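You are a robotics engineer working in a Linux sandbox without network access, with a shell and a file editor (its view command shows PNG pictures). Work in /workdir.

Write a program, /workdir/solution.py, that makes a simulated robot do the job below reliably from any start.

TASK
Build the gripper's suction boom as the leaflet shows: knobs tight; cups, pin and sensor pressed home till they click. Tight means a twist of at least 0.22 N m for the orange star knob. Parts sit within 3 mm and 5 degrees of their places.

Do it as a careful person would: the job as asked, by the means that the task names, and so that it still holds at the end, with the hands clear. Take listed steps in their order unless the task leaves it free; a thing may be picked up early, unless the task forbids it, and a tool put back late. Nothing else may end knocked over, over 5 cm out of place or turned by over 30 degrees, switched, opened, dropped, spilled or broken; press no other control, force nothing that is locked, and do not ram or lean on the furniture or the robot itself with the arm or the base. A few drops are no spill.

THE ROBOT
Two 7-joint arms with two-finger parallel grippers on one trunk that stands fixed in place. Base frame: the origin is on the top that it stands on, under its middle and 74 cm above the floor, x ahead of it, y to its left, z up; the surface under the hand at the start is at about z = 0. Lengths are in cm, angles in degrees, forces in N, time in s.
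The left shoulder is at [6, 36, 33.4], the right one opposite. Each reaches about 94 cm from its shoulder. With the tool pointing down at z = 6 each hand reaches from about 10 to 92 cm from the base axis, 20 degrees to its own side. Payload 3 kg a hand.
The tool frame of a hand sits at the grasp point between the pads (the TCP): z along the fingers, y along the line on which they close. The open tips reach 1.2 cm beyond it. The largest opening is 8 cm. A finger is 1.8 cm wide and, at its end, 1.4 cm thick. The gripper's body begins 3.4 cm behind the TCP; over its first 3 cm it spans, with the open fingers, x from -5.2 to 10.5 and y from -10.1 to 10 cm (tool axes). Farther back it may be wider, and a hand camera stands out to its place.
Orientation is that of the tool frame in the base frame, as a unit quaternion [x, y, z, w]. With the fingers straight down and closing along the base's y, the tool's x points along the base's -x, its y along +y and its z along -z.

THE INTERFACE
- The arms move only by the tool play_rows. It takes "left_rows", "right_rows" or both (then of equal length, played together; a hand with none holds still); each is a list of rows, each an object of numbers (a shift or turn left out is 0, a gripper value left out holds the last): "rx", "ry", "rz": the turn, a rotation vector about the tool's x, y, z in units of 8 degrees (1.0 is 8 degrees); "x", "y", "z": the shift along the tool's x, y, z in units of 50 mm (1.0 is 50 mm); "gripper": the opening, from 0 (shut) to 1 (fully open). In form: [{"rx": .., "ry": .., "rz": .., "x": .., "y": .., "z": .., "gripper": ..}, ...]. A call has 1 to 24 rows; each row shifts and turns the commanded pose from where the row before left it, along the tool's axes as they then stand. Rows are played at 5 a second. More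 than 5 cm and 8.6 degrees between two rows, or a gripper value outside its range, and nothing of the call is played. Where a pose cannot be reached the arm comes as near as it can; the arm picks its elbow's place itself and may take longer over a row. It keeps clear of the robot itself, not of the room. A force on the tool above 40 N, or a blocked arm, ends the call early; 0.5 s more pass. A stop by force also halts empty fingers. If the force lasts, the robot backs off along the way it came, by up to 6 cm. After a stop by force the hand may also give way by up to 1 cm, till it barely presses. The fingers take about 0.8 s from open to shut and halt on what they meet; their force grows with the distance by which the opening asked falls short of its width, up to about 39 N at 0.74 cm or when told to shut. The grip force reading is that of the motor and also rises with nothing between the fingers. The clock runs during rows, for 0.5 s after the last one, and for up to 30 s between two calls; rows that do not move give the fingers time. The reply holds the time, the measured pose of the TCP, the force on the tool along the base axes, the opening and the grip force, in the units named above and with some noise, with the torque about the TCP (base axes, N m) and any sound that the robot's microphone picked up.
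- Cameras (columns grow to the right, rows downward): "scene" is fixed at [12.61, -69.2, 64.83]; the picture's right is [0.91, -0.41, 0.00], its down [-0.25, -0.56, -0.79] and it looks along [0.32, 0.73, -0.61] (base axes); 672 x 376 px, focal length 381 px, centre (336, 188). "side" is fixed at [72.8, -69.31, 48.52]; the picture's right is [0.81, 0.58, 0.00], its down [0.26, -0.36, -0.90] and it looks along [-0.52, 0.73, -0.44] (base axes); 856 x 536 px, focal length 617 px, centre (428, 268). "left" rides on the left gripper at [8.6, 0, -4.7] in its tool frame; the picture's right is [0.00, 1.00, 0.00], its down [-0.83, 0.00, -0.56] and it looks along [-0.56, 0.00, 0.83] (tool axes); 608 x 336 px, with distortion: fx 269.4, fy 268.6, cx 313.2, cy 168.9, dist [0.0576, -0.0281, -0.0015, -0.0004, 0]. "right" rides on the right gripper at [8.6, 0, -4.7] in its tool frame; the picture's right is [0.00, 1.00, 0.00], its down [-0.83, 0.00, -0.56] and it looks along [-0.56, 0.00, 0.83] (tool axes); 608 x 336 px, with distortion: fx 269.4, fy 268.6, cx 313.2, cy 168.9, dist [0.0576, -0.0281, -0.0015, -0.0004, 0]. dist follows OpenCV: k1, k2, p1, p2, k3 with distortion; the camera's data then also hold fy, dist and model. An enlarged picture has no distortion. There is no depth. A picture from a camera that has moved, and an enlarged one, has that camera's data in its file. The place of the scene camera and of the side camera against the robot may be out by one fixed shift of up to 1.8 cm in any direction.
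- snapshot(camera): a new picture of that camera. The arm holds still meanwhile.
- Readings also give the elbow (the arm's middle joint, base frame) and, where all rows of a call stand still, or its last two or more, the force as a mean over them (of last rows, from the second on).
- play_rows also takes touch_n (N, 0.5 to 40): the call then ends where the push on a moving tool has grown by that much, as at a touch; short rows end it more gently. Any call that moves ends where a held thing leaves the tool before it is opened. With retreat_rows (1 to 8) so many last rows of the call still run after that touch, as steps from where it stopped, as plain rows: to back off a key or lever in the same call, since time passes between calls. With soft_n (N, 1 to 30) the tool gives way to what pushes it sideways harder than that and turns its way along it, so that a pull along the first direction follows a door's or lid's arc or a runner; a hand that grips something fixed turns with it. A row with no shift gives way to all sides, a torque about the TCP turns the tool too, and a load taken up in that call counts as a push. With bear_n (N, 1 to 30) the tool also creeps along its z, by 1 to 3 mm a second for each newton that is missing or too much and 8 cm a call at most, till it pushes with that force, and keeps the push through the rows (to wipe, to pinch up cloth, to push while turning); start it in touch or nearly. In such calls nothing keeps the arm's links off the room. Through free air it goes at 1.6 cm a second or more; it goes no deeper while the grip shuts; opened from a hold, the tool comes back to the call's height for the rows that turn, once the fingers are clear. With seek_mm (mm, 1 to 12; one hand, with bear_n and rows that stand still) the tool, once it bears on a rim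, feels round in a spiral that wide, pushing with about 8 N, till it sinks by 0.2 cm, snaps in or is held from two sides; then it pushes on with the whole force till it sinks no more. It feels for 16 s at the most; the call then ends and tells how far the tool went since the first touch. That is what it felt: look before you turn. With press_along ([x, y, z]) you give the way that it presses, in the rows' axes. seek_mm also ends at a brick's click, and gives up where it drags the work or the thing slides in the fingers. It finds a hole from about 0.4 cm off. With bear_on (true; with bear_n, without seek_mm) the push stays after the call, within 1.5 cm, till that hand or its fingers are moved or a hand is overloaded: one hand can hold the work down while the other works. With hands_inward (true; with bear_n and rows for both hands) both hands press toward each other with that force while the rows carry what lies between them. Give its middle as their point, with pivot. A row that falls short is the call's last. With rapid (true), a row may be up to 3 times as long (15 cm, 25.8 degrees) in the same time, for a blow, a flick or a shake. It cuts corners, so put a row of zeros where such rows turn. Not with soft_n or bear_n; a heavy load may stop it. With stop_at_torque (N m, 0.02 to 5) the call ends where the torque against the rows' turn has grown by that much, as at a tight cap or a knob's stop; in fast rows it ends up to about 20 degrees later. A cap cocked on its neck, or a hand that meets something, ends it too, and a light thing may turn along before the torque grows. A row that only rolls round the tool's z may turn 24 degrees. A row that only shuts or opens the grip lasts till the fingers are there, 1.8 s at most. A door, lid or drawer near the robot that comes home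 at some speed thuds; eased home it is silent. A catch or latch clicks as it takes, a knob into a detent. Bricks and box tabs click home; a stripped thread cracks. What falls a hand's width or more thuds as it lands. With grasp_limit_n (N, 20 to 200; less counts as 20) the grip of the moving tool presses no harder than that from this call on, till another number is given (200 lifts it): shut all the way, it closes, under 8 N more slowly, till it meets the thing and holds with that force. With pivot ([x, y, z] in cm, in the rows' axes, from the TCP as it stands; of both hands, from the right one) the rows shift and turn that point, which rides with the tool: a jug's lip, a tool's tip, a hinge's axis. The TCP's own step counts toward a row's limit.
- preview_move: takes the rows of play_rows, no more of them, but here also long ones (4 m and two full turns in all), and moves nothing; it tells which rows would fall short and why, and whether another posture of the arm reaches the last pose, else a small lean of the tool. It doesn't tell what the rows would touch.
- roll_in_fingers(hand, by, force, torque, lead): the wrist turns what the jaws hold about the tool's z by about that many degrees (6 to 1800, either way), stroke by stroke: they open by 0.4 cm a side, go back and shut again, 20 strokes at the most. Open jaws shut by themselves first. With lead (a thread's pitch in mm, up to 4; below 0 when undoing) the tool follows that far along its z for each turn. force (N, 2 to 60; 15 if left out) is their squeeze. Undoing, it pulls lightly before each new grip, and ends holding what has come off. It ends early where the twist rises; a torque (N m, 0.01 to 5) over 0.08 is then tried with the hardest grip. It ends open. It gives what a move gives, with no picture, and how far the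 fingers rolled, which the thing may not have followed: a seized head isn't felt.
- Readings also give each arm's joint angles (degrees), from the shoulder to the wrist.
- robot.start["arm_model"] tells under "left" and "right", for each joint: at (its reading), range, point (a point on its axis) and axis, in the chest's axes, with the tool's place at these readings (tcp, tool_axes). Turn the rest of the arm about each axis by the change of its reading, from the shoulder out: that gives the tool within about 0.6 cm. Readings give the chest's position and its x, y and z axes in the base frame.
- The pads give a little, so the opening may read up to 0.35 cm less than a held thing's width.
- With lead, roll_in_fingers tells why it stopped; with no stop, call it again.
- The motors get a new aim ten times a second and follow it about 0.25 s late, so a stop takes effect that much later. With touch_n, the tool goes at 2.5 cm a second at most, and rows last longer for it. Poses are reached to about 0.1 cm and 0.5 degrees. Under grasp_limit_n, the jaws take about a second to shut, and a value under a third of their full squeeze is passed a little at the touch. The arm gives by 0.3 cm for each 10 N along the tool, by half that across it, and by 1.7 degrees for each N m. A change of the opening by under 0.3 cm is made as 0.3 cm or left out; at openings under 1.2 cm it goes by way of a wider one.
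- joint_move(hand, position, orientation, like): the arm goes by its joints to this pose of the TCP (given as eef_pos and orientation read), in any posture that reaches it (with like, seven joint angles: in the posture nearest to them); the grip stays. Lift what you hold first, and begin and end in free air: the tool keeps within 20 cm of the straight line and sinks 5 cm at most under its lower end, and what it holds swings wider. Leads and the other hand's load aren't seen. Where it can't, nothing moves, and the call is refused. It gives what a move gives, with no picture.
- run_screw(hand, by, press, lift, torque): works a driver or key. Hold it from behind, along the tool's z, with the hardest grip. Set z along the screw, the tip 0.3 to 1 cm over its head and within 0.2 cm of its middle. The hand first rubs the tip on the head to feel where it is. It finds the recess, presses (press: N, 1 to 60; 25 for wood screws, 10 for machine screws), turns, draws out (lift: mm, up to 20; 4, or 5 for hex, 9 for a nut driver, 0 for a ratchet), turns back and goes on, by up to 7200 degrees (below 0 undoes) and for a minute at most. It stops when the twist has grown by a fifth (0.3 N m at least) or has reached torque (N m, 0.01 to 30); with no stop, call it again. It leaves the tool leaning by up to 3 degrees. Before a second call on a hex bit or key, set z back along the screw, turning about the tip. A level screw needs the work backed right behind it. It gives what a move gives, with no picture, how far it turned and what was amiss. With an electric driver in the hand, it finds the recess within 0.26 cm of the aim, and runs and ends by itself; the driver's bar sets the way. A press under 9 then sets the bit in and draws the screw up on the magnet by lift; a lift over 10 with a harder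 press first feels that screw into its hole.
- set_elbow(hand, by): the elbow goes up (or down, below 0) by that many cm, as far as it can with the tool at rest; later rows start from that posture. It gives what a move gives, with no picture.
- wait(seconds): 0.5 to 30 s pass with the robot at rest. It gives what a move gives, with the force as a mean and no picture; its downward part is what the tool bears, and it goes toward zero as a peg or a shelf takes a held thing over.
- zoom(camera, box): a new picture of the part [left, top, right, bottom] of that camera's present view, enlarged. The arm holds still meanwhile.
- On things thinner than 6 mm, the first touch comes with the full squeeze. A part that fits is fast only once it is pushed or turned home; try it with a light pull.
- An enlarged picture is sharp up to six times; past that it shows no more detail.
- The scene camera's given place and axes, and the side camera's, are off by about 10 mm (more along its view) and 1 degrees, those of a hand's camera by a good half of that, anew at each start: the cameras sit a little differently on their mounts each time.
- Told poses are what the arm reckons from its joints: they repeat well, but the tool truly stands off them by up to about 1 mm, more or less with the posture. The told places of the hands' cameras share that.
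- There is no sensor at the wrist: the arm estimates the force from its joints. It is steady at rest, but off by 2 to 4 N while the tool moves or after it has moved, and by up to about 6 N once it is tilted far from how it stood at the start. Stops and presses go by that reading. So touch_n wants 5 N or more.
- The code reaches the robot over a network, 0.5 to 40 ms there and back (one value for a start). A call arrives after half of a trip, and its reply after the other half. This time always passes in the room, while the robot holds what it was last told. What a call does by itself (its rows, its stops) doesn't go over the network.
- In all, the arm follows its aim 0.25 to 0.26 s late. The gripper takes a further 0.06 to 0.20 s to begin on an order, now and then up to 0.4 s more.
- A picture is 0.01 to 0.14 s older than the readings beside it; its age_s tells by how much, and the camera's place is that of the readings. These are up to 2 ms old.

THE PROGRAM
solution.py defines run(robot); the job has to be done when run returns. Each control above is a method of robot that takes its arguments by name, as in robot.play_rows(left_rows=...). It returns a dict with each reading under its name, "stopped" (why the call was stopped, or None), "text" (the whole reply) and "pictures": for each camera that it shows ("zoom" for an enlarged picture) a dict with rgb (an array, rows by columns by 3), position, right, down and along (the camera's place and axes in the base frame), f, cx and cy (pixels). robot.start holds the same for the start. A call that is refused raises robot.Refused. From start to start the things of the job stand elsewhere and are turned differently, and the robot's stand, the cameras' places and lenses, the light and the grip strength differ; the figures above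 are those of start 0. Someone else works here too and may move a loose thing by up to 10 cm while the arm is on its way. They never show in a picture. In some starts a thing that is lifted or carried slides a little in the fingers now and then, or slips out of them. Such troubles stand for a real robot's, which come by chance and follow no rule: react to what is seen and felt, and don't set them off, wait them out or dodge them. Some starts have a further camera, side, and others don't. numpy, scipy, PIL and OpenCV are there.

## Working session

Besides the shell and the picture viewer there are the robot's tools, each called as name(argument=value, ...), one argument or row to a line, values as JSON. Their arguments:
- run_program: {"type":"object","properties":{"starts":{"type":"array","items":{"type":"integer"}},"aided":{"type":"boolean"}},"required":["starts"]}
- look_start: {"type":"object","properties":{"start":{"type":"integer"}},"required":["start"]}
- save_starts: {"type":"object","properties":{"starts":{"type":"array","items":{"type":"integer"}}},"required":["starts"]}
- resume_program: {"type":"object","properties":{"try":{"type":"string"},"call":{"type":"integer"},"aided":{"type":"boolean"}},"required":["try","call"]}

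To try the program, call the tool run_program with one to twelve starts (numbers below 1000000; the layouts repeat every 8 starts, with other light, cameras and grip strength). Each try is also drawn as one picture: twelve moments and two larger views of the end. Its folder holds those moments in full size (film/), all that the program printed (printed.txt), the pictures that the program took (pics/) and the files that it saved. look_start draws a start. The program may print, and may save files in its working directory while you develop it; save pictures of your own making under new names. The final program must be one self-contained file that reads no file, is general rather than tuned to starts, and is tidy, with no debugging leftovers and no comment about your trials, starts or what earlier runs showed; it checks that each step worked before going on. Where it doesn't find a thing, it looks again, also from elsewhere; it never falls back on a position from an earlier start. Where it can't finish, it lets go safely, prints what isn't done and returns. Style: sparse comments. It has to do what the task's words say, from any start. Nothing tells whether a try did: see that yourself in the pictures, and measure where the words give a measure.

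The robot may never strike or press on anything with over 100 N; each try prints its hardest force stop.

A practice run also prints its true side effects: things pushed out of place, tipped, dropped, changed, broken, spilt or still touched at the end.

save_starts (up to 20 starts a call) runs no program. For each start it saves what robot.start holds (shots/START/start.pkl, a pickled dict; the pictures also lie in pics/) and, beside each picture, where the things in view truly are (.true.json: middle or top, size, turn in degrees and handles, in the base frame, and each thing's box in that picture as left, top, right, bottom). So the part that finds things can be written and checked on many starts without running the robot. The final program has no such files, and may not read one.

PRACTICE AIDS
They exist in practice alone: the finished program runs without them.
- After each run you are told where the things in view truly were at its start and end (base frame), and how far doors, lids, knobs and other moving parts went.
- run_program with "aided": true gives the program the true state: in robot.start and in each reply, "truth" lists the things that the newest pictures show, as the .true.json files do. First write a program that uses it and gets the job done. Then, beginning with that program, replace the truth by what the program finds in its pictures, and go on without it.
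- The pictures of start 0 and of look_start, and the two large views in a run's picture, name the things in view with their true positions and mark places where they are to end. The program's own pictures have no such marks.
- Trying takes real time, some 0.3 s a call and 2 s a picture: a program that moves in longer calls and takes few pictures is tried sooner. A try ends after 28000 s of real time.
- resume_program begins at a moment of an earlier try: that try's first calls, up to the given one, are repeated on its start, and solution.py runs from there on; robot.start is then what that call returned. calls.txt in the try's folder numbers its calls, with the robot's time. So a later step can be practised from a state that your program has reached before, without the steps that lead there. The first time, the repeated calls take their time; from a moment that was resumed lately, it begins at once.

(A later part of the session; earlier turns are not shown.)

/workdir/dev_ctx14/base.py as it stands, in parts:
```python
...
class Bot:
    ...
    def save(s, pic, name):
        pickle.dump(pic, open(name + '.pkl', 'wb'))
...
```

View /workdir/runs/054_start103/film.png

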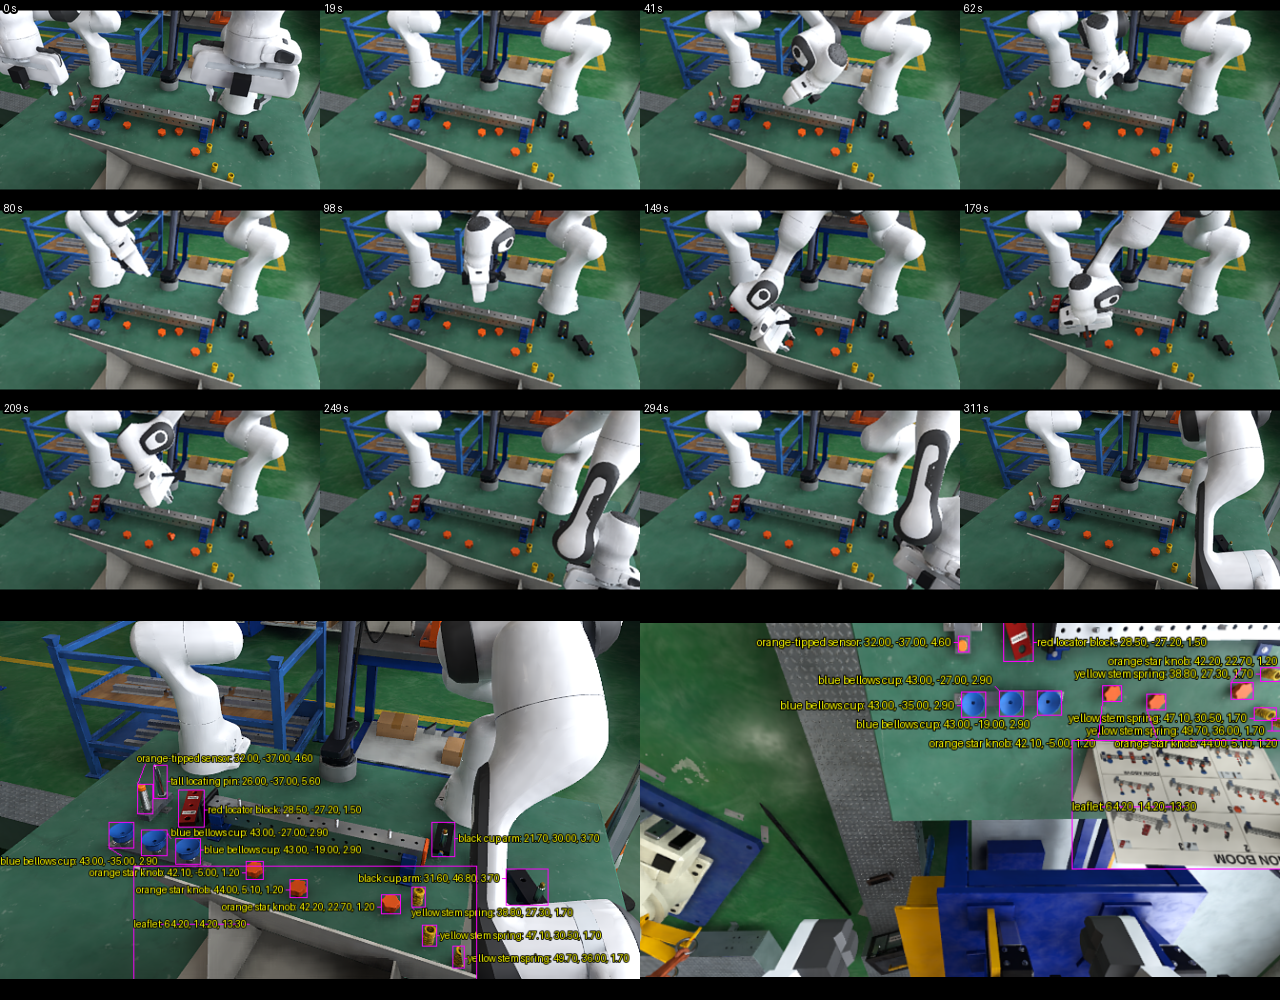

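```bash
cd /workdir && python -c "
from PIL import Image
a=Image.open('runs/054_start103/look_scene.png'); b=Image.open('runs/054_start103/look_side.png')
im=Image.new('RGB',(a.width+b.width,max(a.height,b.height))); im.paste(a,(0,0)); im.paste(b,(a.width,0)); im.save('tmp/v.png')"; sed -n 1,40p dev/t44.py
```

```text
__name__='x'
exec(open('dev/t37.py').read())
run='050_start93'
p=load('runs/%s/p0664.pkl'%run)
w=W(run,[]); hands=[Hand(R(),'left'),Hand(R(),'right')]; w.hands=hands; w.set_fence(57)
for k,x,y in (('spring',39.2,21),('spring',45.6,18.6),('spring',32.1,34.8),('knob',41.5,12.4),('knob',42.1,29.2)): w.loose.append(Thing(k,frame(x,y)))
w.fitted=[Thing('arm',w.boom.pose@frame(0,16.5,5.2))]
print([g.middle() for g in w.leads('arm',[p])])
arm=Thing('arm',frame(58.1,21.4,0.25,169+90)@frame(-2.3))
cv2.imwrite('tmp/v.png',draw(p,[arm,w.plate,w.leaflet],[],2))
w.loose.append(arm)
t=time.time()
P=Planner(hands,w,arm,w.boom.pose@frame(0,-16.5,5.2))
print(cheapest(P.direct(hands)))
for pl in islice(P.indirect(hands),4): print(round(pl.cost,1),pl.hand.side,pl.grasp.use,pl.grasp.width,np.round(pl.grasp.hold or 0,1),pl.way,xyy(pl.seat),lean(pl.seat),time.time()-t)
kn=rests('knob')[3].moved(frame(55,-36,0,20)); w.loose.append(kn)
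P=Planner(hands,w,kn,w.boom.pose@frame(0,-16.5,8.2)); t=time.time()
for pl in islice(P.indirect(hands),4): print(round(pl.cost,1),pl.hand.side,pl.grasp.use,pl.grasp.width,np.round(pl.grasp.hold or 0,1),pl.way,xyy(pl.seat),angle(pl.seat[:3,2],UP),lean(pick_pose(kn.pose,pl.grasp)),lean(pl.seat@held_at(pl.grasp)),time.time()-t)
```

View /workdir/tmp/v.png

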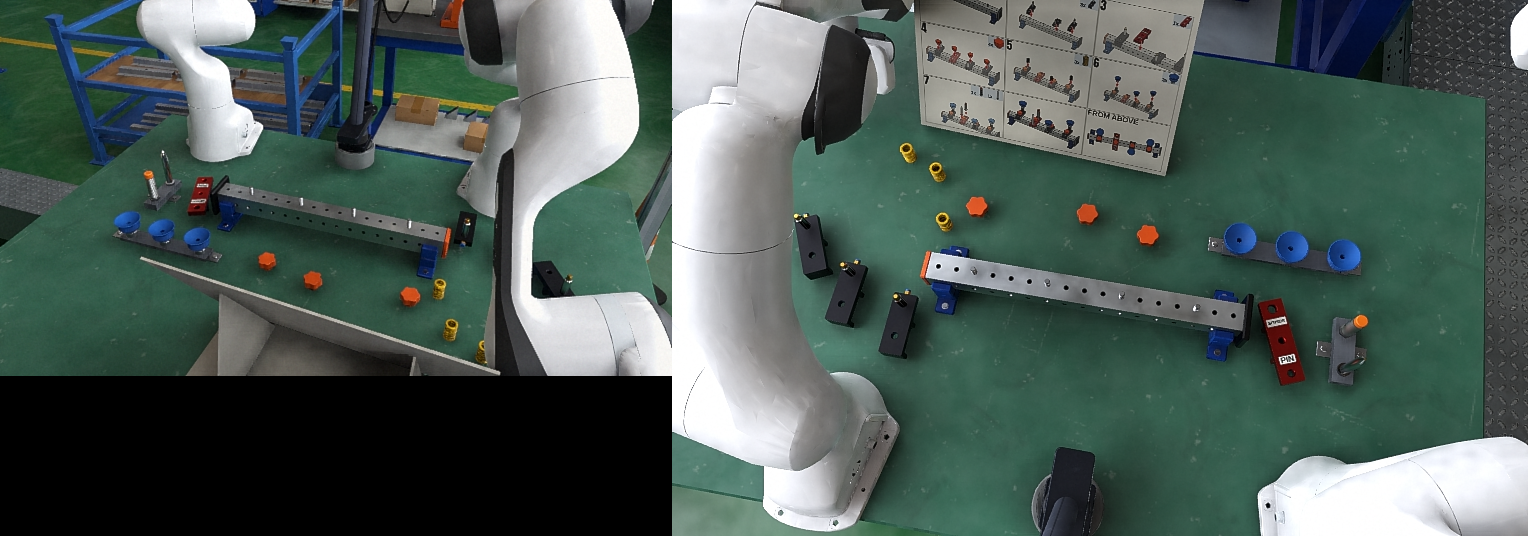

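```bash
cd /workdir && cat dev/p4_world.py
```

```text
# ---------------------------------------------------------------- what is where

COLOURS = {'block': 'red', 'cup': 'blue', 'knob': 'orange', 'spring': 'yellow', 'arm': 'black', 'sensor': 'steel', 'pin': 'steel'}
COUNTS = {'arm': 3, 'block': 1, 'knob': 4, 'spring': 3, 'cup': 3, 'sensor': 1, 'pin': 1}
SYMMETRY = {'arm': 360, 'block': 360, 'knob': 60}
RODS = ('sensor', 'pin')
DULL = ('steel', 'black')
LONG = ('arm', 'block', *RODS)
SPIGOT = 1.1
NEAREST_FENCE, FENCE_FROM_BOOM, ELBOW_RADIUS = 55, 64, 9


def on_table(shift, turn):
    return shift, shift, 0, 0, 0, turn


def move(things, motion):
    for thing in things:
        thing.pose = motion @ thing.pose


def neighbours(thing, others, reach):
    """How many of the others are of the thing's kind and within reach of it."""
    return sum(other.kind == thing.kind and math.dist(thing.middle(), other.middle()) < reach for other in others)


def best_views(pictures, thing, count=3):
    """The pictures that show most of the thing, those from straight above first."""
    def worth(picture):
        eye = picture.camera[:3, 3] - thing.middle()
        return picture.shows(thing.points(2.5), []).mean() * (eye[2] / np.linalg.norm(eye)) ** 2

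    return sorted(pictures, key=worth, reverse=True)[:count] if len(pictures) > count else pictures


def merit(result):
    return (result.edge + 0.4 * result.colour) * min(1, result.length / 16)


def best_fit(guesses, pictures, others, spread, finalists=2, possible=bool):
    """Fits each group of things in guesses, and gives the possible group that matches best with its fit."""
    pictures = best_views(pictures, guesses[0][0])

    def run(groups, **effort):
        results = [(group, fit(group, pictures, others, spread, **effort)) for group in groups]
        for group, result in results:
            move(group, result.motion)
        return sorted(results, key=lambda item: (not possible(item[0][0]), -merit(item[1])))

    if len(guesses) > finalists:
        guesses = [group for group, _ in run(guesses, rounds=5, tries=120)[:finalists]]
    return run(guesses)[0]


def faint(edge, colour):
    """Whether too little shows of a thing; a clear outline makes up for a colour that glare has washed out."""
    return colour + 1.5 * edge < 0.6


def convincing(kind, result, strictness=1.0):
    least = {'pin': 0.11, 'sensor': 0.15, 'arm': 0.15, 'spring': 0.17}.get(kind, 0.22)
    return result.edge > least * strictness and not faint(result.edge, result.colour) and result.length > 2


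def yaw_spread(thing, turn):
    return turn if thing.kind in SYMMETRY or lean(thing.pose) > 3 else 0


def both_ways(things):
    middle = frame(*things[0].middle())
    return [things, [thing.at(middle @ frame(yaw=180) @ inverse(middle) @ thing.pose) for thing in things]]


def variants(thing):
    """The thing, and the turns of it that look much the same."""
    symmetry = SYMMETRY.get(thing.kind) if upright(thing) else None
    if symmetry == 360:
        return both_ways([thing.at(thing.pose)])
    return [[thing.at(thing.pose @ frame(yaw=yaw))] for yaw in ((0, symmetry / 2) if symmetry else (0,))]


def shifted_match(part, result, pictures, others):
    """A saddle's outline also fits some way along its length; gives the part and its fit where it matches best."""
    if part.kind in ('arm', 'block') and result.colour < 0.85:
        guesses = [[part.at(part.pose @ frame(shift))] for shift in (-6, -4, -2, 2, 4, 6)]
        (other,), better = best_fit(guesses, pictures, others, on_table(0.6, 3))
        if merit(better) > 1.25 * merit(result) and gap(part.pose, other.pose) > 1:
            log('SHIFTED', xyy(part.pose), xyy(other.pose), np.round(result[1:], 2), np.round(better[1:], 2))
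            return other, better
    return part, result


def calibrate(hand, pictures, boom):
    """Finds how the hand's camera truly sits, and the boom's pose, from the holes in the boom's top; tells how many fit."""
    holes = np.array([(0, v, 7.0) for v in HOLES])
    spots = [dark_spots(p, 0.7 * p.f / (p.camera[2, 3] - 7) * abs(p.camera[2, 2])) for p in pictures]
    start, mount = boom.pose, hand.told_mount
    slack = np.array([1, 1, 1.5, 1, 1, 1, 5, 5, 5])

    def place(x):
        hand.mount, boom.pose = mount @ twist(x[:6]), start @ frame(x[6], x[7], 0, x[8])

    def misses(x, pairs):
        place(x)
        errors = [(p.project(carried(boom.pose, holes[k])) - at).ravel() * (p.camera[2, 3] - 7) / p.f
                  for p, (k, at) in zip(pictures, pairs)]
        return np.concatenate([*errors, 0.05 * x / slack])

    def settle(x):
        for tolerance in (1.2, 0.6, 0.25):
            place(x)
            pairs = []
            for picture, found in zip(pictures, spots):
                apart = np.linalg.norm(picture.on_level(found, 7)[:, None] - carried(boom.pose, holes), axis=2)
                near = apart.min(1) < tolerance
                pairs.append((apart.argmin(1)[near], found[near]))
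            x = least_squares(misses, x, args=(pairs,), loss='soft_l1', f_scale=0.04).x
        matched = (np.hypot(*misses(x, pairs)[:-9].reshape(-1, 2).T) < 0.08).sum()
        return matched - ((x / slack) ** 2).sum(), x

    starts = [np.insert(np.zeros(7), k, shift) for k in (0, 6) for shift in product((0, -1.1, 1.1), repeat=2)]
    matched, x = max(map(settle, starts), key=lambda result: result[0])
    place(x)
    return matched


class World:
    def __init__(self, hands):
        self.hands = hands
        self.fixed = [Thing('base', frame(*hand.shoulder[:2])) for hand in hands] + [Thing('pole', frame())]
        self.set_fence(max(NEAREST_FENCE, hands[0].pose[1, 3] + 14))
        self.loose, self.fitted, self.homes, self.phantoms = [], [], [], []
        self.boom = self.leaflet = self.plate = self.rack = None

    def set_fence(self, y):
        self.fence = Thing('fence', frame(30, y))
        self.hands[0].elbow_limit = y - ELBOW_RADIUS

    def things(self, *left_out):
        return [thing for thing in self.fixed + self.fitted + self.loose if thing not in left_out]

    def around(self, *left_out):
        return Obstacles([*self.things(*left_out), *self.phantoms, self.fence])

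    def find_boom(self, pictures):
        def capped(boom):
            """How well the ends' colours bear out this way round."""
            return sum(sample(picture.colour(colour), picture.project(points)[None]).mean() for picture in pictures
                       for colour, points in Template(picture, [boom], self.fixed).colours if colour in ('orange', 'black'))

        self.fixed, self.boom = self.things(self.boom), None
        for _, pose in sightings(Thing('boom', frame()), 'grey', pictures, self.fixed, range(-90, 90, 2), 0.35)[:3]:
            found = [best_fit([group], pictures, self.fixed, on_table(1.2, 1.5)) for group in both_ways([Thing('boom', pose)])]
            (boom,), result = max(found, key=lambda item: capped(*item[0]))
            log('boom', xyy(boom.pose), result[1:], [capped(*f[0]) for f in found])
            if result.edge > 0.08 and result.colour > 0.5:
                self.boom = boom
                self.fixed.append(boom)
                self.set_fence(boom.pose[1, 3] + FENCE_FROM_BOOM)
                return

    def find_leaflet(self, pictures):
        sheet = np.mgrid[0:1, -19:20:38 / 7, 1.5:29:3].reshape(3, -1).T
        border = np.array([*((0, v, z) for v in (-23, 23) for z in range(1, 30, 3)), *((-2, v, -1) for v in range(-20, 21, 2))])
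        places = product(range(35, 71), range(-40, 51, 3), range(-40, 41, 4))
        poses = np.array([frame(x, y, 0.3, yaw, 30) for x, y, yaw in places])
        greys = [np.where(picture.silhouette([*picture.fingers, *self.fixed], 1), np.nan, picture.colour('grey'))
                 for picture in pictures]

        def share(points, poses):
            points = points @ poses[:, :3, :3].transpose(0, 2, 1) + poses[:, None, :3, 3]
            values = np.hstack([sample(grey, picture.project(points), np.nan) for picture, grey in zip(pictures, greys)])
            return np.nansum(values, 1) / (np.isfinite(values).sum(1) + 20)

        scores, guesses = np.hstack([share(sheet, some) - share(border, some) for some in np.array_split(poses, 30)]), []
        for pose in poses[np.argsort(-scores)[:100]]:
            if len(guesses) < 4 and all(gap(pose, other.pose) > 3 for other, in guesses):
                guesses.append([Thing('leaflet', pose)])
        if scores.max() > 0.4:
            (leaflet,), result = best_fit(guesses, pictures, self.fixed, on_table(1.2, 3))
            log('leaflet', xyy(leaflet.pose), result[1:], scores.max())
            if result.edge > 0.25 and result.colour > 0.55:
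                self.leaflet = leaflet
                self.plate = Thing('plate', shifted(leaflet.pose, z=-0.3) @ frame(pitch=-30))
                self.fixed += [leaflet, self.plate, Thing('ribs', self.plate.pose)]

    def refit_leaflet(self, pictures):
        stand = [thing for thing in self.fixed if thing.kind in ('leaflet', 'plate', 'ribs')]
        move(stand, fit([self.leaflet], best_views(pictures, self.leaflet), self.things(*stand), on_table(0.6, 1.5)).motion)
        log('refit', xyy(self.leaflet.pose))

    def find_rack(self, pictures):
        for _, pose in sightings(Thing('sensor', frame(z=0.5)), 'orange', pictures, self.things(), [0], 0.1)[:8]:
            guesses = []
            for yaw in range(0, 360, 45):
                rack = shifted(pose, z=-0.5) @ frame(yaw=yaw) @ frame(-3)
                guesses.append([Thing('sensor', pose), Thing('pin', rack @ frame(-3, 0, 0.5)), Thing('rack', rack)])
            (sensor, pin, rack), result = best_fit(guesses, pictures, self.things(), on_table(0.8, 15))
            log('rack', xyy(rack.pose), result[1:])
            if result.edge > 0.16 and result.colour > 0.6:
                self.rack = rack
                self.fixed.append(rack)
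                self.loose += [sensor, pin]
                self.homes += [thing.at(shifted(home.pose)) for thing in (sensor, pin) for home in (sensor, pin)]
                return

    def in_bounds(self, thing):
        """Whether the thing is on the table and not behind the middle of the leaflet."""
        u, v, _ = carried(inverse(self.boom.pose), thing.middle())
        behind, aside, _ = carried(inverse(self.leaflet.pose), thing.middle())
        return -35 < u < 46 and -60 < v < 56.5 and (behind < 0 or abs(aside) > 14)

    def missing(self):
        """The kind of each part that is not accounted for."""
        return list((Counter(COUNTS) - Counter(thing.kind for thing in self.loose + self.fitted)).elements())

    def forget_gone(self, picture):
        """Drops the loose things that are not where the picture should show them, and tells whether there were any."""
        known = list(self.loose)
        for thing in known:
            template = Template(picture, [thing], self.things(thing))
            whole = sum(map(len, paint(thing.pieces, template.grain).values()))
            eye = picture.camera[:3, 3] - thing.middle()
            plain = template.count > 0.5 * whole and eye[2] > 0.4 * np.linalg.norm(eye)
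            if thing.kind not in RODS and plain and faint(*template.match(np.eye(4)[None], 1))[0]:
                log('GONE', thing.kind, xyy(thing.pose))
                self.loose.remove(thing)
        return self.loose != known

    def find_standing(self, pictures):
        """Finds the parts that stand upright on the table or on their strip."""
        for kind in ('block', 'cup', 'knob', 'spring', 'arm'):
            symmetry = SYMMETRY.get(kind, 0)
            rest = Thing(kind, frame(z=0.8 * (kind == 'cup')))
            yaws = range(0, 360, 10) if symmetry == 360 else [0]
            for _, pose in sightings(rest, COLOURS[kind], pictures, self.things(), yaws, 0.25)[:10]:
                guess = Thing(kind, pose)
                if distance(self.things(), guess.middle()) < 0.3 or not self.in_bounds(guess):
                    continue
                (thing,), result = best_fit(variants(guess), pictures, self.things(), on_table(0.9, 12 * bool(symmetry)))
                sound = distance(self.things(), thing.points()).min() > -0.7
                log(kind, xyy(thing.pose), np.round(result[1:], 2), sound)
                if result.edge > 0.25 and not faint(result.edge, result.colour) and sound:
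                    self.loose.append(thing)

    def is_new(self, thing):
        return self.in_bounds(thing) and not neighbours(thing, self.loose + self.fitted, 1.6)

    def has_room(self, part):
        """Whether the part can be there without going through the table or another thing."""
        points = part.points(0.4)
        spigot = SPIGOT * (part.kind in RODS and upright(part))
        inside = distance(self.things(part), points[points[:, 2] >= points[:, 2].min() + spigot], 0.0) < -0.3
        return points[:, 2].min() > -0.25 and inside.mean() < 0.04

    def settled(self, part):
        """The part raised until it just lies on what is under it."""
        points, others = part.points(0.4), self.things(part)
        for lift in np.arange(max(0, -points[:, 2].min()), 7, 0.2):
            if distance(others, points + lift * UP, 0.0).min() > -0.15:
                return part.moved(frame(z=lift))
        return part

    def propped(self, part):
        """The lying part as it would rest on what is under it; a rod tips so as to lie low."""
        pitches = sorted(range(-40, 41, 8), key=abs) if part.kind in RODS else [0]
        return min((self.settled(tipped(part, (0, pitch, 0))) for pitch in pitches), key=lambda thing: thing.middle()[2])

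    def stood(self, rod):
        """The upright rod set down on what is under it, or into the hole there."""
        blocks = [thing.pose for thing in self.fitted if thing.kind == 'block']
        holes = [home.pose for home in self.homes] + [block @ frame(u) for block in blocks for u in (-5, 5)]
        in_hole = any(math.dist(rod.pose[:2, 3], hole[:2, 3]) < 0.5 for hole in holes)
        column = rod.pose[:3, 3] + np.outer(np.arange(2, -2, -0.05), UP)
        top = column[distance(self.things(rod), column) < 0.02, 2].max(initial=0)
        return rod.moved(frame(z=max(0, top - SPIGOT * in_hole) - rod.pose[2, 3]))

    def leads(self, kind, pictures):
        """Where the pictures suggest that a missing part is, on the table, on the boom or in a seat; best first."""
        colour = COLOURS[kind]
        alike = {'steel', 'grey', 'black'} if colour in DULL else {colour}
        high = [Thing('', thing.pose, pieces) for thing in self.things()
                if (pieces := tuple(piece for piece in thing.pieces
                                    if piece.colour in alike or thing.pose[2, 3] + piece.z1 > 8.4))]

        def likely(guess):
            foot = np.r_[guess.middle()[:2], guess.points()[:, 2].min()]
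            return self.is_new(guess) and (foot[2] < 6 or distance([self.boom, *self.fitted], foot, 4.0) < 3)

        patches, guesses = [], [place.at(place.pose) for place in self.homes + self.phantoms if place.kind == kind]
        for level, known in ((0, self.things(None if colour in DULL else self.plate)), (7, high)):
            for rest in rests(kind):
                yaws = range(0, 360, 12) if kind in LONG or lean(rest.pose) > 3 else [0]
                found = sightings(rest.moved(frame(z=level)), colour, pictures, known, yaws, 0.12)[:12]
                patches += [(score - level / 70, rest.at(pose)) for score, pose in found]
            if kind in RODS:
                standing = (Thing(kind, pose) for pose in posts(pictures, self.things(), level))
                guesses += map(self.stood, islice(filter(likely, standing), 4))
        chosen = []
        for _, guess in sorted(patches, key=lambda patch: -patch[0]):
            if neighbours(guess, chosen, 3) < len(RESTS[kind]) and likely(guess):
                chosen.append(guess)
        results = []
        for guess in filter(self.is_new, guesses + chosen[:12]):
            spread = on_table(0.5, yaw_spread(guess, 10))
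            result = fit([guess], best_views(pictures, guess), self.things(), spread, rounds=6, tries=150)
            move([guess], result.motion)
            if convincing(kind, result, 0.5) and self.is_new(guess):
                colourless = not paint(guess.pieces, 1.0)
                results.append((merit(result._replace(colour=0.5) if colourless else result), guess))
        log('LEADS', kind, [(round(s, 2), g.middle().round(1).tolist(), round(lean(g.pose))) for s, g in sorted(results, key=lambda r: -r[0])[:6]])
        return [guess for _, guess in sorted(results, key=lambda result: -result[0])]

    def recognise(self, lead, pictures):
        """The part as close pictures show it near the lead, however it lies, and the fit."""
        others, (x, y, _), foot = self.things(lead), lead.middle(), lead.points()[:, 2].min()
        guesses = [lead.moved(frame(z=lift)) for lift in ((0, 0.7) if upright(lead) and foot > 5 else (0,))]
        ahead = lead.pose[:2, 0 if lead.kind in SYMMETRY else 2]
        heading = math.degrees(math.atan2(ahead[1], ahead[0]))
        for kind in RODS if lead.kind in RODS else [lead.kind]:
            for rest in rests(kind):
                turns = (0, 180) if kind in LONG else range(0, 360, 45) if lean(rest.pose) > 3 else (0, 30)
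                for turn in turns:
                    lying = rest.moved(frame(x, y, 0, heading + turn))
                    raised = self.propped(lying.moved(frame(z=5 * (foot > 5))))
                    guesses += [lying, raised] if gap(lying.pose, raised.pose) > 0.1 else [lying]
        spread = on_table(0.6, 8 if lead.kind in LONG else 18)
        (found,), result = best_fit([[guess] for guess in guesses], pictures, others, spread, 4, self.has_room)
        found, result = shifted_match(found, result, pictures, others)
        if found.kind in RODS and upright(found):
            found = self.stood(found)
        propped = not upright(found) and found.middle()[2] > nearest_rest(found)[2].middle()[2] + 0.15
        if propped or not self.has_room(found) or not convincing(found.kind, result, 1.4):
            turns = [*np.eye(3) * 18, *np.eye(3) * -18, *np.eye(3)[:2] * 42, *np.eye(3)[:2] * -42]
            guesses = [[self.settled(tipped(found, turn))] for turn in turns]
            (askew,), free = best_fit(guesses, pictures, others, (0.4, 0.4, 0.4, 14, 14, 14), 3, self.has_room)
            log('ASKEW', xyy(askew.pose), np.round(free[1:], 2), self.has_room(askew))
            if self.has_room(askew) and (free.edge > (1.15 if propped else 1.5) * result.edge or not self.has_room(found)):
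                found, result = askew, free
        log('RECOGNISE', found.kind, found.middle(), xyy(found.pose)[3:], np.round(result[1:], 2))
        return found, result
```

```bash
cd /workdir && sed -n 1,400p dev/p6_job.py
```

```text
# ---------------------------------------------------------------- the job

# Height above its seat at which a part is clear of what takes it, and at which it is due to stop.
ENTRY = {'arm': (2.0, 0.0), 'block': (2.0, 0.0), 'knob': (0.8, 0.65), 'spring': (4.3, 0.0), 'cup': (0.9, 0.1),
         'sensor': (1.1, 0.1), 'pin': (1.1, 0.1)}
# A knob goes down by FEED for each degree, and has about THREAD degrees to go.
FEED, THREAD, FIRST_TURN = 0.125 / 360, 1900, 24
SURVEY = ((28, 42, -34), (42, 42, -25), (44, 8, -20), (28, 8, -34))
# Views of the boom for the calibration: distance, turn of the hand against its heading, and its tilt.
SIGHTS = ((30, 0, -34), (18, 0, -34), (22, 0, -5), (20, -60, -20), (26, -110, -34), (18, -150, -15), (20, 70, -25))
# The leaflet's steps: a part, its stud counted from the orange end, and its place on the boom or on that stud's saddle.
Step = namedtuple('Step', 'kind stud place')
STEPS = [*(Step('arm', n, (0, STUDS[n - 1], 5.2, 180 * (n == 3))) for n in (1, 3, 4)), Step('block', 2, (0, STUDS[1], 5.2)),
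         *(Step('knob', n, (0, 0, 3)) for n in (1, 2, 3, 4)), *(Step('spring', n, (5, 0, 3)) for n in (1, 3, 4)),
         *(Step('cup', n, (5, 0, 6.4)) for n in (1, 3, 4)), Step('sensor', 2, (5, 0, 1.9)), Step('pin', 2, (-5, 0, 1.9))]
SADDLES = {step.stud: step for step in STEPS[:4]}


class Job:
    def __init__(self, robot):
        self.hands = [Hand(robot, 'left'), Hand(robot, 'right')]
        self.world, self.refused = World(self.hands), robot.Refused
        self.busy = list(self.hands)
        self.steps, self.mounted, self.measured = list(STEPS), {}, None
        self.failed, self.doubts, self.long_shots, self.blanks, self.remarks = [], [], [], [], []
        self.tidied, self.unfound = Counter(), 0

    # moving about

    def travel(self, hand, goal, opening=None):
        self.clear_for(hand)
        self.move(hand, goal, opening)

    def move(self, hand, goal, opening=None):
        around = self.world.around()
        for _ in range(4):
            if hand.bumped:
                hand.feel(way_out(hand, around), 0.5, 15)
            if not hand.elbow_clear(hand.joints, [hand.aim], 10)[0]:
                hand.swing_elbow([])
            if poses := route(hand, goal, around, max(opening or 0, hand.opening)):
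                with suppress(OutOfReach):
                    return hand.journey(poses, opening)
                hand.swing_elbow([])
            elif posture := easier_posture(hand, around):
                log('LOOSEN', hand.joints, posture[0])
                with suppress(self.refused):
                    hand.take_posture(*posture)
            else:
                break
        raise Trouble(f'no free way for the {hand.side} hand')

    def clear_for(self, hand):
        for other in self.busy:
            if other is not hand:
                self.park(other)
        self.busy = [hand]

    def park(self, hand):
        self.move(hand, hand.from_polar(30, 0, 62))

    def look_at(self, hands, point, fault, spans=(21, 27, 34)):
        """Aims one of the hands' cameras at the point and gives that hand; fault(hand, pose, sight line) rates a view."""
        options = []
        for hand, span, tilt, yaw in product(hands, spans, (-48, -34, -20, -5, 10, 22), range(0, 360, 15)):
            pose = hand.viewing(point, span, yaw, tilt)
            cost = hand.strain(pose) + (span - spans[0]) / 6 + 0.7 * (hand not in self.busy)
            if cost < math.inf:
                line = frame(yaw=yaw, pitch=-tilt - CAMERA_TILT)[:3, 2]
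                options.append((cost + fault(hand, pose, tuple(line)), hand, pose))
        tries, around = Counter(), self.world.around()
        for _, hand, pose in sorted(options, key=lambda option: option[0]):
            if tries[hand] < 8 and hand.room(around, [pose], hand.opening) > 1.2:
                tries[hand] += 1
                with suppress(Trouble):
                    self.travel(hand, pose)
                    return hand
        raise Trouble('no hand finds a place to look from')

    def look_down(self, hand, point, near=None, hidden=None):
        """Brings the camera over the point, with the hand turned much as in the pose near."""
        roll = hand.polar(hand.aim if near is None else near)[3]
        self.look_at([hand], point, lambda _, pose, line: (
            angle(line, UP) / 10 + abs(hand.polar(pose)[3] - roll) / 100 + (8 * hidden(line) if hidden else 0)))

    def hiding(self, thing):
        """A function that tells what share of the thing is hidden along a sight line."""
        points, others = thing.points(1.0)[::3], self.world.things(thing)
        rays = np.arange(0.5, 14, 0.5)[:, None]
        return lru_cache(None)(lambda line: (distance(others, points[:, None] + rays * line, 0.0).min(1) < -0.1).mean())

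    # finding things

    def overview(self, shift=0.0):
        pictures = []
        for hand in self.hands:
            for x, y, tilt in SURVEY:
                view = hand.viewing((x + shift, (y + 2 * shift) * hand.outward, 0), 44, 5 * shift, tilt)
                self.travel(hand, hand.eased(view), FULL_OPENING)
                pictures.append(hand.picture())
        return pictures

    def calibrate(self, hand, pictures):
        """Calibrates the hand's camera on the boom, and tells whether that worked."""
        boom = self.world.boom
        pictures = [picture for picture in pictures if picture.hand is hand]
        middle = carried(boom.pose, (0, 0, 7))
        heading = hand.polar(frame(*middle) @ DOWN)[1]
        for span, turn, tilt in SIGHTS:
            try:
                self.travel(hand, hand.eased(hand.viewing(middle, span, heading + turn * hand.outward, tilt)))
            except Trouble:
                continue
            pictures.append(hand.picture([Thing('boom', boom.pose, (box(-2, 2, -9, 9, 7, 7),))]))
        matched = calibrate(hand, pictures, boom)
        log('CAL', hand.side, matched, (inverse(hand.told_mount) @ hand.mount)[:3, 3], turn_between(hand.told_mount, hand.mount), xyy(boom.pose))
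        if matched < 25:
            hand.mount = hand.told_mount
        return matched >= 25

    def survey(self):
        world, pictures = self.world, []
        for shift in (0, -4, 4):
            pictures += self.overview(shift)
            world.find_boom(pictures)
            if world.boom and not world.leaflet:
                world.find_leaflet(pictures)
            if world.boom and world.leaflet and all(self.calibrate(hand, pictures) for hand in reversed(self.hands)):
                break
        else:
            raise Trouble('the boom or the leaflet could not be made out')
        world.refit_leaflet(pictures)
        world.find_rack(pictures)
        world.find_standing(pictures)
        cups = [cup.at(cup.pose) for cup in world.loose if cup.kind == 'cup']
        world.fixed += [Thing('strip', shifted(cup.pose, z=-0.8)) for cup in cups]
        world.homes += cups

    def glance(self, hand, point):
        self.look_at([hand], point, lambda _, pose, line: angle(line, UP) / 10, (34, 28, 42))
        return [hand.picture()]

    def side_views(self):
        """Pictures that show what is under the boom, under the parts on it and under the leaflet's ends."""
        views, pictures = [(self.world.boom, (side, v, 1), (side, 0)) for side, v in product((-1, 1), (-15, 0, 15))], []
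        for thing, point, outward in views + [(self.world.plate, (10, 19 * side, 1), (0, side)) for side in (1, -1)]:
            wanted = thing.pose[:3, :3] @ (*np.multiply(outward, 0.83), 0.56)
            with suppress(Trouble):
                hand = self.look_at(self.hands, carried(thing.pose, point), lambda _, pose, line: angle(line, wanted) / 4)
                pictures.append(hand.picture())
        return pictures

    def doubt(self, thing):
        """Takes the thing off the lists until it has been identified anew."""
        for things in (self.world.loose, self.world.fitted):
            if thing in things:
                things.remove(thing)
        self.doubts.append(thing)

    def identify(self, lead):
        """Looks at the lead from two directions, and enters the part if it is there."""
        world, hidden, pictures = self.world, self.hiding(lead), []

        def fault(_hand, _pose, line):
            alike = sum(max(0, 30 - angle(line, -picture.camera[:3, 2])) for picture in pictures)
            return 8 * hidden(line) + angle(line, UP) / 25 + alike / 7

        world.phantoms.append(lead)
        with suppress(Trouble):
            for _ in range(2):
                pictures.append(self.look_at(self.hands, lead.middle(), fault).picture([lead], 2.5))
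        world.phantoms.remove(lead)
        if not pictures:
            return
        part, result = world.recognise(lead, pictures)
        check_truth(part, pictures[-1])
        if convincing(part.kind, result) and result.length > 8 and world.has_room(part):
            colour, blanks = COLOURS[part.kind], neighbours(part, self.blanks, 4)
            plain = upright(part) or colour not in DULL or stands_out(part, colour, pictures, world.things())
            if plain and blanks < 2:
                self.enter(part)
            else:
                log('LONG SHOT', plain, blanks)
                self.long_shots.append((blanks - result.edge, part))

    def enter(self, part):
        if part.kind not in self.world.missing() or not self.world.is_new(part):
            return
        step = self.step_at(part)
        slipped_on = step and part.kind in ('arm', 'block', 'spring') and gap(part.pose, self.seat(step)) < 0.4
        if step in self.mounted or slipped_on:
            self.mounted[step] = part
        (self.world.fitted if step in self.mounted else self.world.loose).append(part)
        log('ENTER', part.kind, part.middle(), step, step in self.mounted)

    def stuck(self):
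        """Whether no part for the next step is known."""
        return any(all(thing.kind != step.kind for thing in self.world.loose) for step in self.open_steps()[:1])

    def lacking(self):
        return len(self.world.missing()) > self.unfound or self.stuck()

    def search(self):
        """Looks for the parts that are not accounted for: where they were last, then farther afield."""
        world, hand = self.world, self.busy[-1]
        last = (self.doubts[0].middle() if self.doubts else hand.aim[:3, 3]) * (1, 1, 0)
        with suppress(Trouble):
            self.move(hand, shifted(hand.aim, z=max(0, 24 - hand.aim[2, 3])))
        world.phantoms = [Thing(step.kind, self.seat(step)) for step in self.open_steps()
                          if step.kind in world.missing() and self.host(step)]
        try:
            while self.doubts:
                self.identify(self.doubts.pop())
            for look in (lambda: self.glance(hand, last), self.overview, self.side_views,
                         lambda: self.overview(-4), lambda: self.overview(4)):
                if self.lacking():
                    with suppress(Trouble):
                        self.follow_up(look())
        finally:
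            world.phantoms = []
        for _, part in sorted(self.long_shots, key=lambda shot: shot[0]):
            if self.stuck() and part.kind == self.open_steps()[0].kind:
                self.enter(part)
        self.long_shots = []
        self.unfound = len(world.missing())

    def follow_up(self, pictures):
        world = self.world
        for picture in pictures:
            world.forget_gone(picture)
        if not world.rack:
            world.find_rack(pictures)
        for kind in dict.fromkeys(world.missing()):
            for lead in world.leads(kind, pictures)[:3 + world.missing().count(kind) + 3 * (kind in RODS)]:
                if kind in world.missing() and world.is_new(lead):
                    self.identify(lead)

    def examine(self, hand, thing, near=None):
        """Measures the thing's pose from above."""
        world = self.world
        point = carried(thing.pose, (thing.pieces[0].u, 0, thing.pieces[0].z1)) if upright(thing) else thing.middle()
        self.look_down(hand, point, near, self.hiding(thing) if thing in world.loose else None)
        if thing in world.loose and world.forget_gone(hand.picture()):
            raise Trouble('something has been moved')
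        picture = hand.picture([thing])
        guesses = variants(thing) if thing in world.loose else [[thing.at(thing.pose)]]
        (found,), result = best_fit(guesses, [picture], world.things(thing), on_table(0.4, yaw_spread(thing, 6)))
        log('EXAMINE', thing.kind, xyy(thing.pose), '->', xyy(found.pose), np.round(result[1:], 2))
        check_truth(found, picture)
        astray = thing in world.loose and shifted_match(found, result, [picture], world.things(thing))[0] is not found
        if astray or not convincing(thing.kind, result, 0.75):
            self.doubt(thing)
            raise Trouble(f'the {thing.kind} is not where it was')
        thing.pose = found.pose
        return picture

    def host(self, step):
        """What the step's part goes onto, if that is in its place."""
        if step in SADDLES.values():
            return self.world.boom
        saddle = self.mounted.get(SADDLES[step.stud])
        return saddle if saddle in self.world.fitted else None

    def seat(self, step):
        return (self.host(step).pose if self.host(step) else self.seat(SADDLES[step.stud])) @ frame(*step.place)

    def step_at(self, part):
        """The open step at whose seat the part stands, if there is one."""
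        for step in self.open_steps():
            if step.kind == part.kind and self.host(step) and part.pose[2, 2] > 0.99:
                x, y, z = carried(inverse(self.seat(step)), part.pose[:3, 3])
                turned = step in SADDLES.values() and angle(part.pose[:3, 0], self.seat(step)[:3, 0]) > 8
                if math.hypot(x, y) < 0.6 and abs(z) < 1.5 and not turned:
                    return step
        return None

    def measure(self, hand, step):
        """Measures the step's seat with the hand that is to work there."""
        host = self.host(step)
        if self.measured == (hand, step):
            return
        if host is self.world.boom:
            self.look_down(hand, carried(self.seat(step), (0, 0, 1.8)))
            v = step.place[1]
            picture = hand.picture([Thing('boom', host.pose, (box(-2, 2, v - 6, v + 6, 7, 7),))])
            result = fit([host], [picture], self.world.things(host), on_table(0.1, 0))
            log('BOOM', xyy(host.pose), result.motion[:3, 3], np.round(result[1:], 2))
            if result.edge > 0.2:
                move([host], result.motion)
        else:
            self.examine(hand, host)
        self.measured = (hand, step)

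    # choosing what to do

    def first_reachable(self, offers):
        """The first of the plans that the arm can follow and that is unlike those that failed, or None."""
        def fresh(plan):
            pose = pick_pose(plan.part.pose, plan.grasp)
            return not any(hand is plan.hand and gap(pose, other) < 1 and np.linalg.norm(turn_between(pose, other)) < 20
                           for hand, other in self.failed)

        for plan in islice(filter(fresh, offers), 60):
            hand, grasp = plan.hand, plan.grasp
            self.clear_for(hand)
            pose = pick_pose(plan.part.pose, grasp)
            above = shifted(pose, *plan.way * APPROACH)
            if grasp.use == 'drag':
                way = [*between(plan.part.pose, plan.seat, 3), shifted(plan.seat, z=APPROACH)]
                rest = [place @ held_at(grasp) for place in way]
            else:
                down = place_poses(plan.part.kind, grasp, plan.seat, plan.final)
                rest = [above, *hand.arc(above, down[0])[::-2][::-1], *down[2:]]
            if hand.reaches([*hand.arc(hand.aim, above)[::-2][::-1], pose, *rest]):
                return plan
        self.failed.clear()
        return None

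    def offers(self, parts, seat, detours):
        """Plans for any of the parts, the cheapest first; each detour that was made makes another one dearer."""
        planners = [Planner(self.hands, self.world, part, seat) for part in parts]

        def merged(method):
            return heapq.merge(*(islice(method(planner, self.hands), 40) for planner in planners), key=lambda plan: plan.cost)

        direct = list(merged(Planner.direct))
        easy = [plan for plan in direct if plan.cost < 4.5 + 2 * detours][:20]
        yield from easy
        yield from heapq.merge(direct[len(easy):], merged(Planner.indirect),
                               key=lambda plan: plan.cost + 3 * detours * (plan.grasp.use == 'drag'))

    # handling parts

    def approach(self, plan, replan):
        """Measures the part, plans anew, and brings the open hand close to it."""
        hand, part, world = plan.hand, plan.part, self.world
        above = self.examine(hand, part, pick_pose(part.pose, plan.grasp))
        plan = self.first_reachable(replan())
        if not plan:
            raise Trouble(f'the {hand.side} hand cannot get at the {part.kind}')
        log('PLAN', part.kind, hand.side, 'mount' if plan.final else 'stage', round(plan.cost, 2), np.array(plan.grasp[:8]), plan.grasp.use, np.array(plan.grasp.hold or plan.grasp.roll), 'lean %.0f %.0f' % (lean(pick_pose(part.pose, plan.grasp)), lean(plan.seat @ held_at(plan.grasp))), plan.way, xyy(plan.seat))
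        self.failed.append((hand, pick_pose(part.pose, plan.grasp)))
        self.travel(hand, shifted(pick_pose(part.pose, plan.grasp), *plan.way * APPROACH), wide(part.kind, plan.grasp, True))
        close = hand.picture([part])
        last = fit([part], [close], world.things(part), on_table(0.15, yaw_spread(part, 2)))
        log('LAST', last.motion[:2, 3] + (last.motion[:2, :2] - np.eye(2)) @ part.pose[:2, 3], np.round(last[1:], 2))
        check_truth(part.at(last.motion @ part.pose), close)
        if last.length > 3 and faint(last.edge, last.colour):
            self.doubt(part)
            raise Trouble(f'the {part.kind} has been moved')
        move([part], fit([part], [above, close], world.things(part), on_table(0.1, yaw_spread(part, 1))).motion)
        hand.go([shifted(pick_pose(part.pose, plan.grasp), *plan.way * APPROACH)], rest=0)
        return plan

    def drag(self, plan):
        hand, part, tips = plan.hand, plan.part, held_at(plan.grasp)
        if not hand.feel(shifted(part.pose @ tips, z=0.25), 0.4, 8):
            hand.play([hand.aim] * 10, rest=0, bear_n=9, bear_on=True)
            hand.aim = part.pose @ tips
            hand.play(between(hand.aim, plan.seat @ tips, 0.15), bear_n=9, bear_on=True)
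            hand.aim = hand.pose
            part.pose = shifted(part.pose, *(hand.aim - part.pose @ tips)[:2, 3])
        hand.go([shifted(hand.aim, z=APPROACH)], step=1.0)
        self.examine(hand, part)

    def take(self, plan):
        """Grips the part and lifts it, unless it is a knob that hangs on its thread."""
        hand, part, grasp = plan.hand, plan.part, plan.grasp
        start = hand.aim
        blocked = hand.feel(pick_pose(part.pose, grasp), 0.5, 8)
        if not blocked:
            hand.play([hand.aim], rest=1)
            hand.grip(0, grasp_limit_n=200)
        amiss = not -SQUASH.get(part.kind, 0) - 0.4 < hand.opening - grasp.width < 0.4
        if blocked or hand.opening < 0.6 or amiss and (plan.final or not grasp.hold):
            self.doubt(part)
            self.blanks += [part] * (hand.opening < 0.6)
            hand.grip(wide(part.kind, grasp, True))
            hand.go([start], step=1.0)
            raise Trouble(f'the {part.kind} was not gripped')
        self.world.loose.remove(part)
        part.pose = swung(part.pose, grasp)
        hand.load, hand.held_width, hand.origin = part, hand.opening, plan._replace(seat=part.pose)
        if plan.way[2] < 0.5:
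            hand.origin = plan._replace(seat=shifted(part.pose, *plan.way[:2] * APPROACH), way=UP)
        self.note_hold(plan)
        if not (on_stud(part, plan.seat) and self.start_thread(plan)):
            hand.go([shifted(hand.aim, *plan.way * 1.5)], step=0.3, rest=0)
            hand.go([shifted(hand.aim, *plan.way * (APPROACH - 1.5))], step=1.5)

    def note_hold(self, plan):
        """Measures the gripped part before it is lifted, and notes how it looks in the fingers."""
        hand, part, grasp = plan.hand, plan.part, plan.grasp
        picture = hand.picture([part], 1.5)
        pivot = levelled(picture.tool)
        spread = (0.3 if grasp.skew else 0.05, 0.08, 0, 0, 0, yaw_spread(part, 1.5) * (part.kind not in RODS))
        result = fit([part], [picture], self.world.things(), spread, pivot)
        motion = result.motion if result.edge > 0.15 else frame()
        check_truth(part, picture)
```

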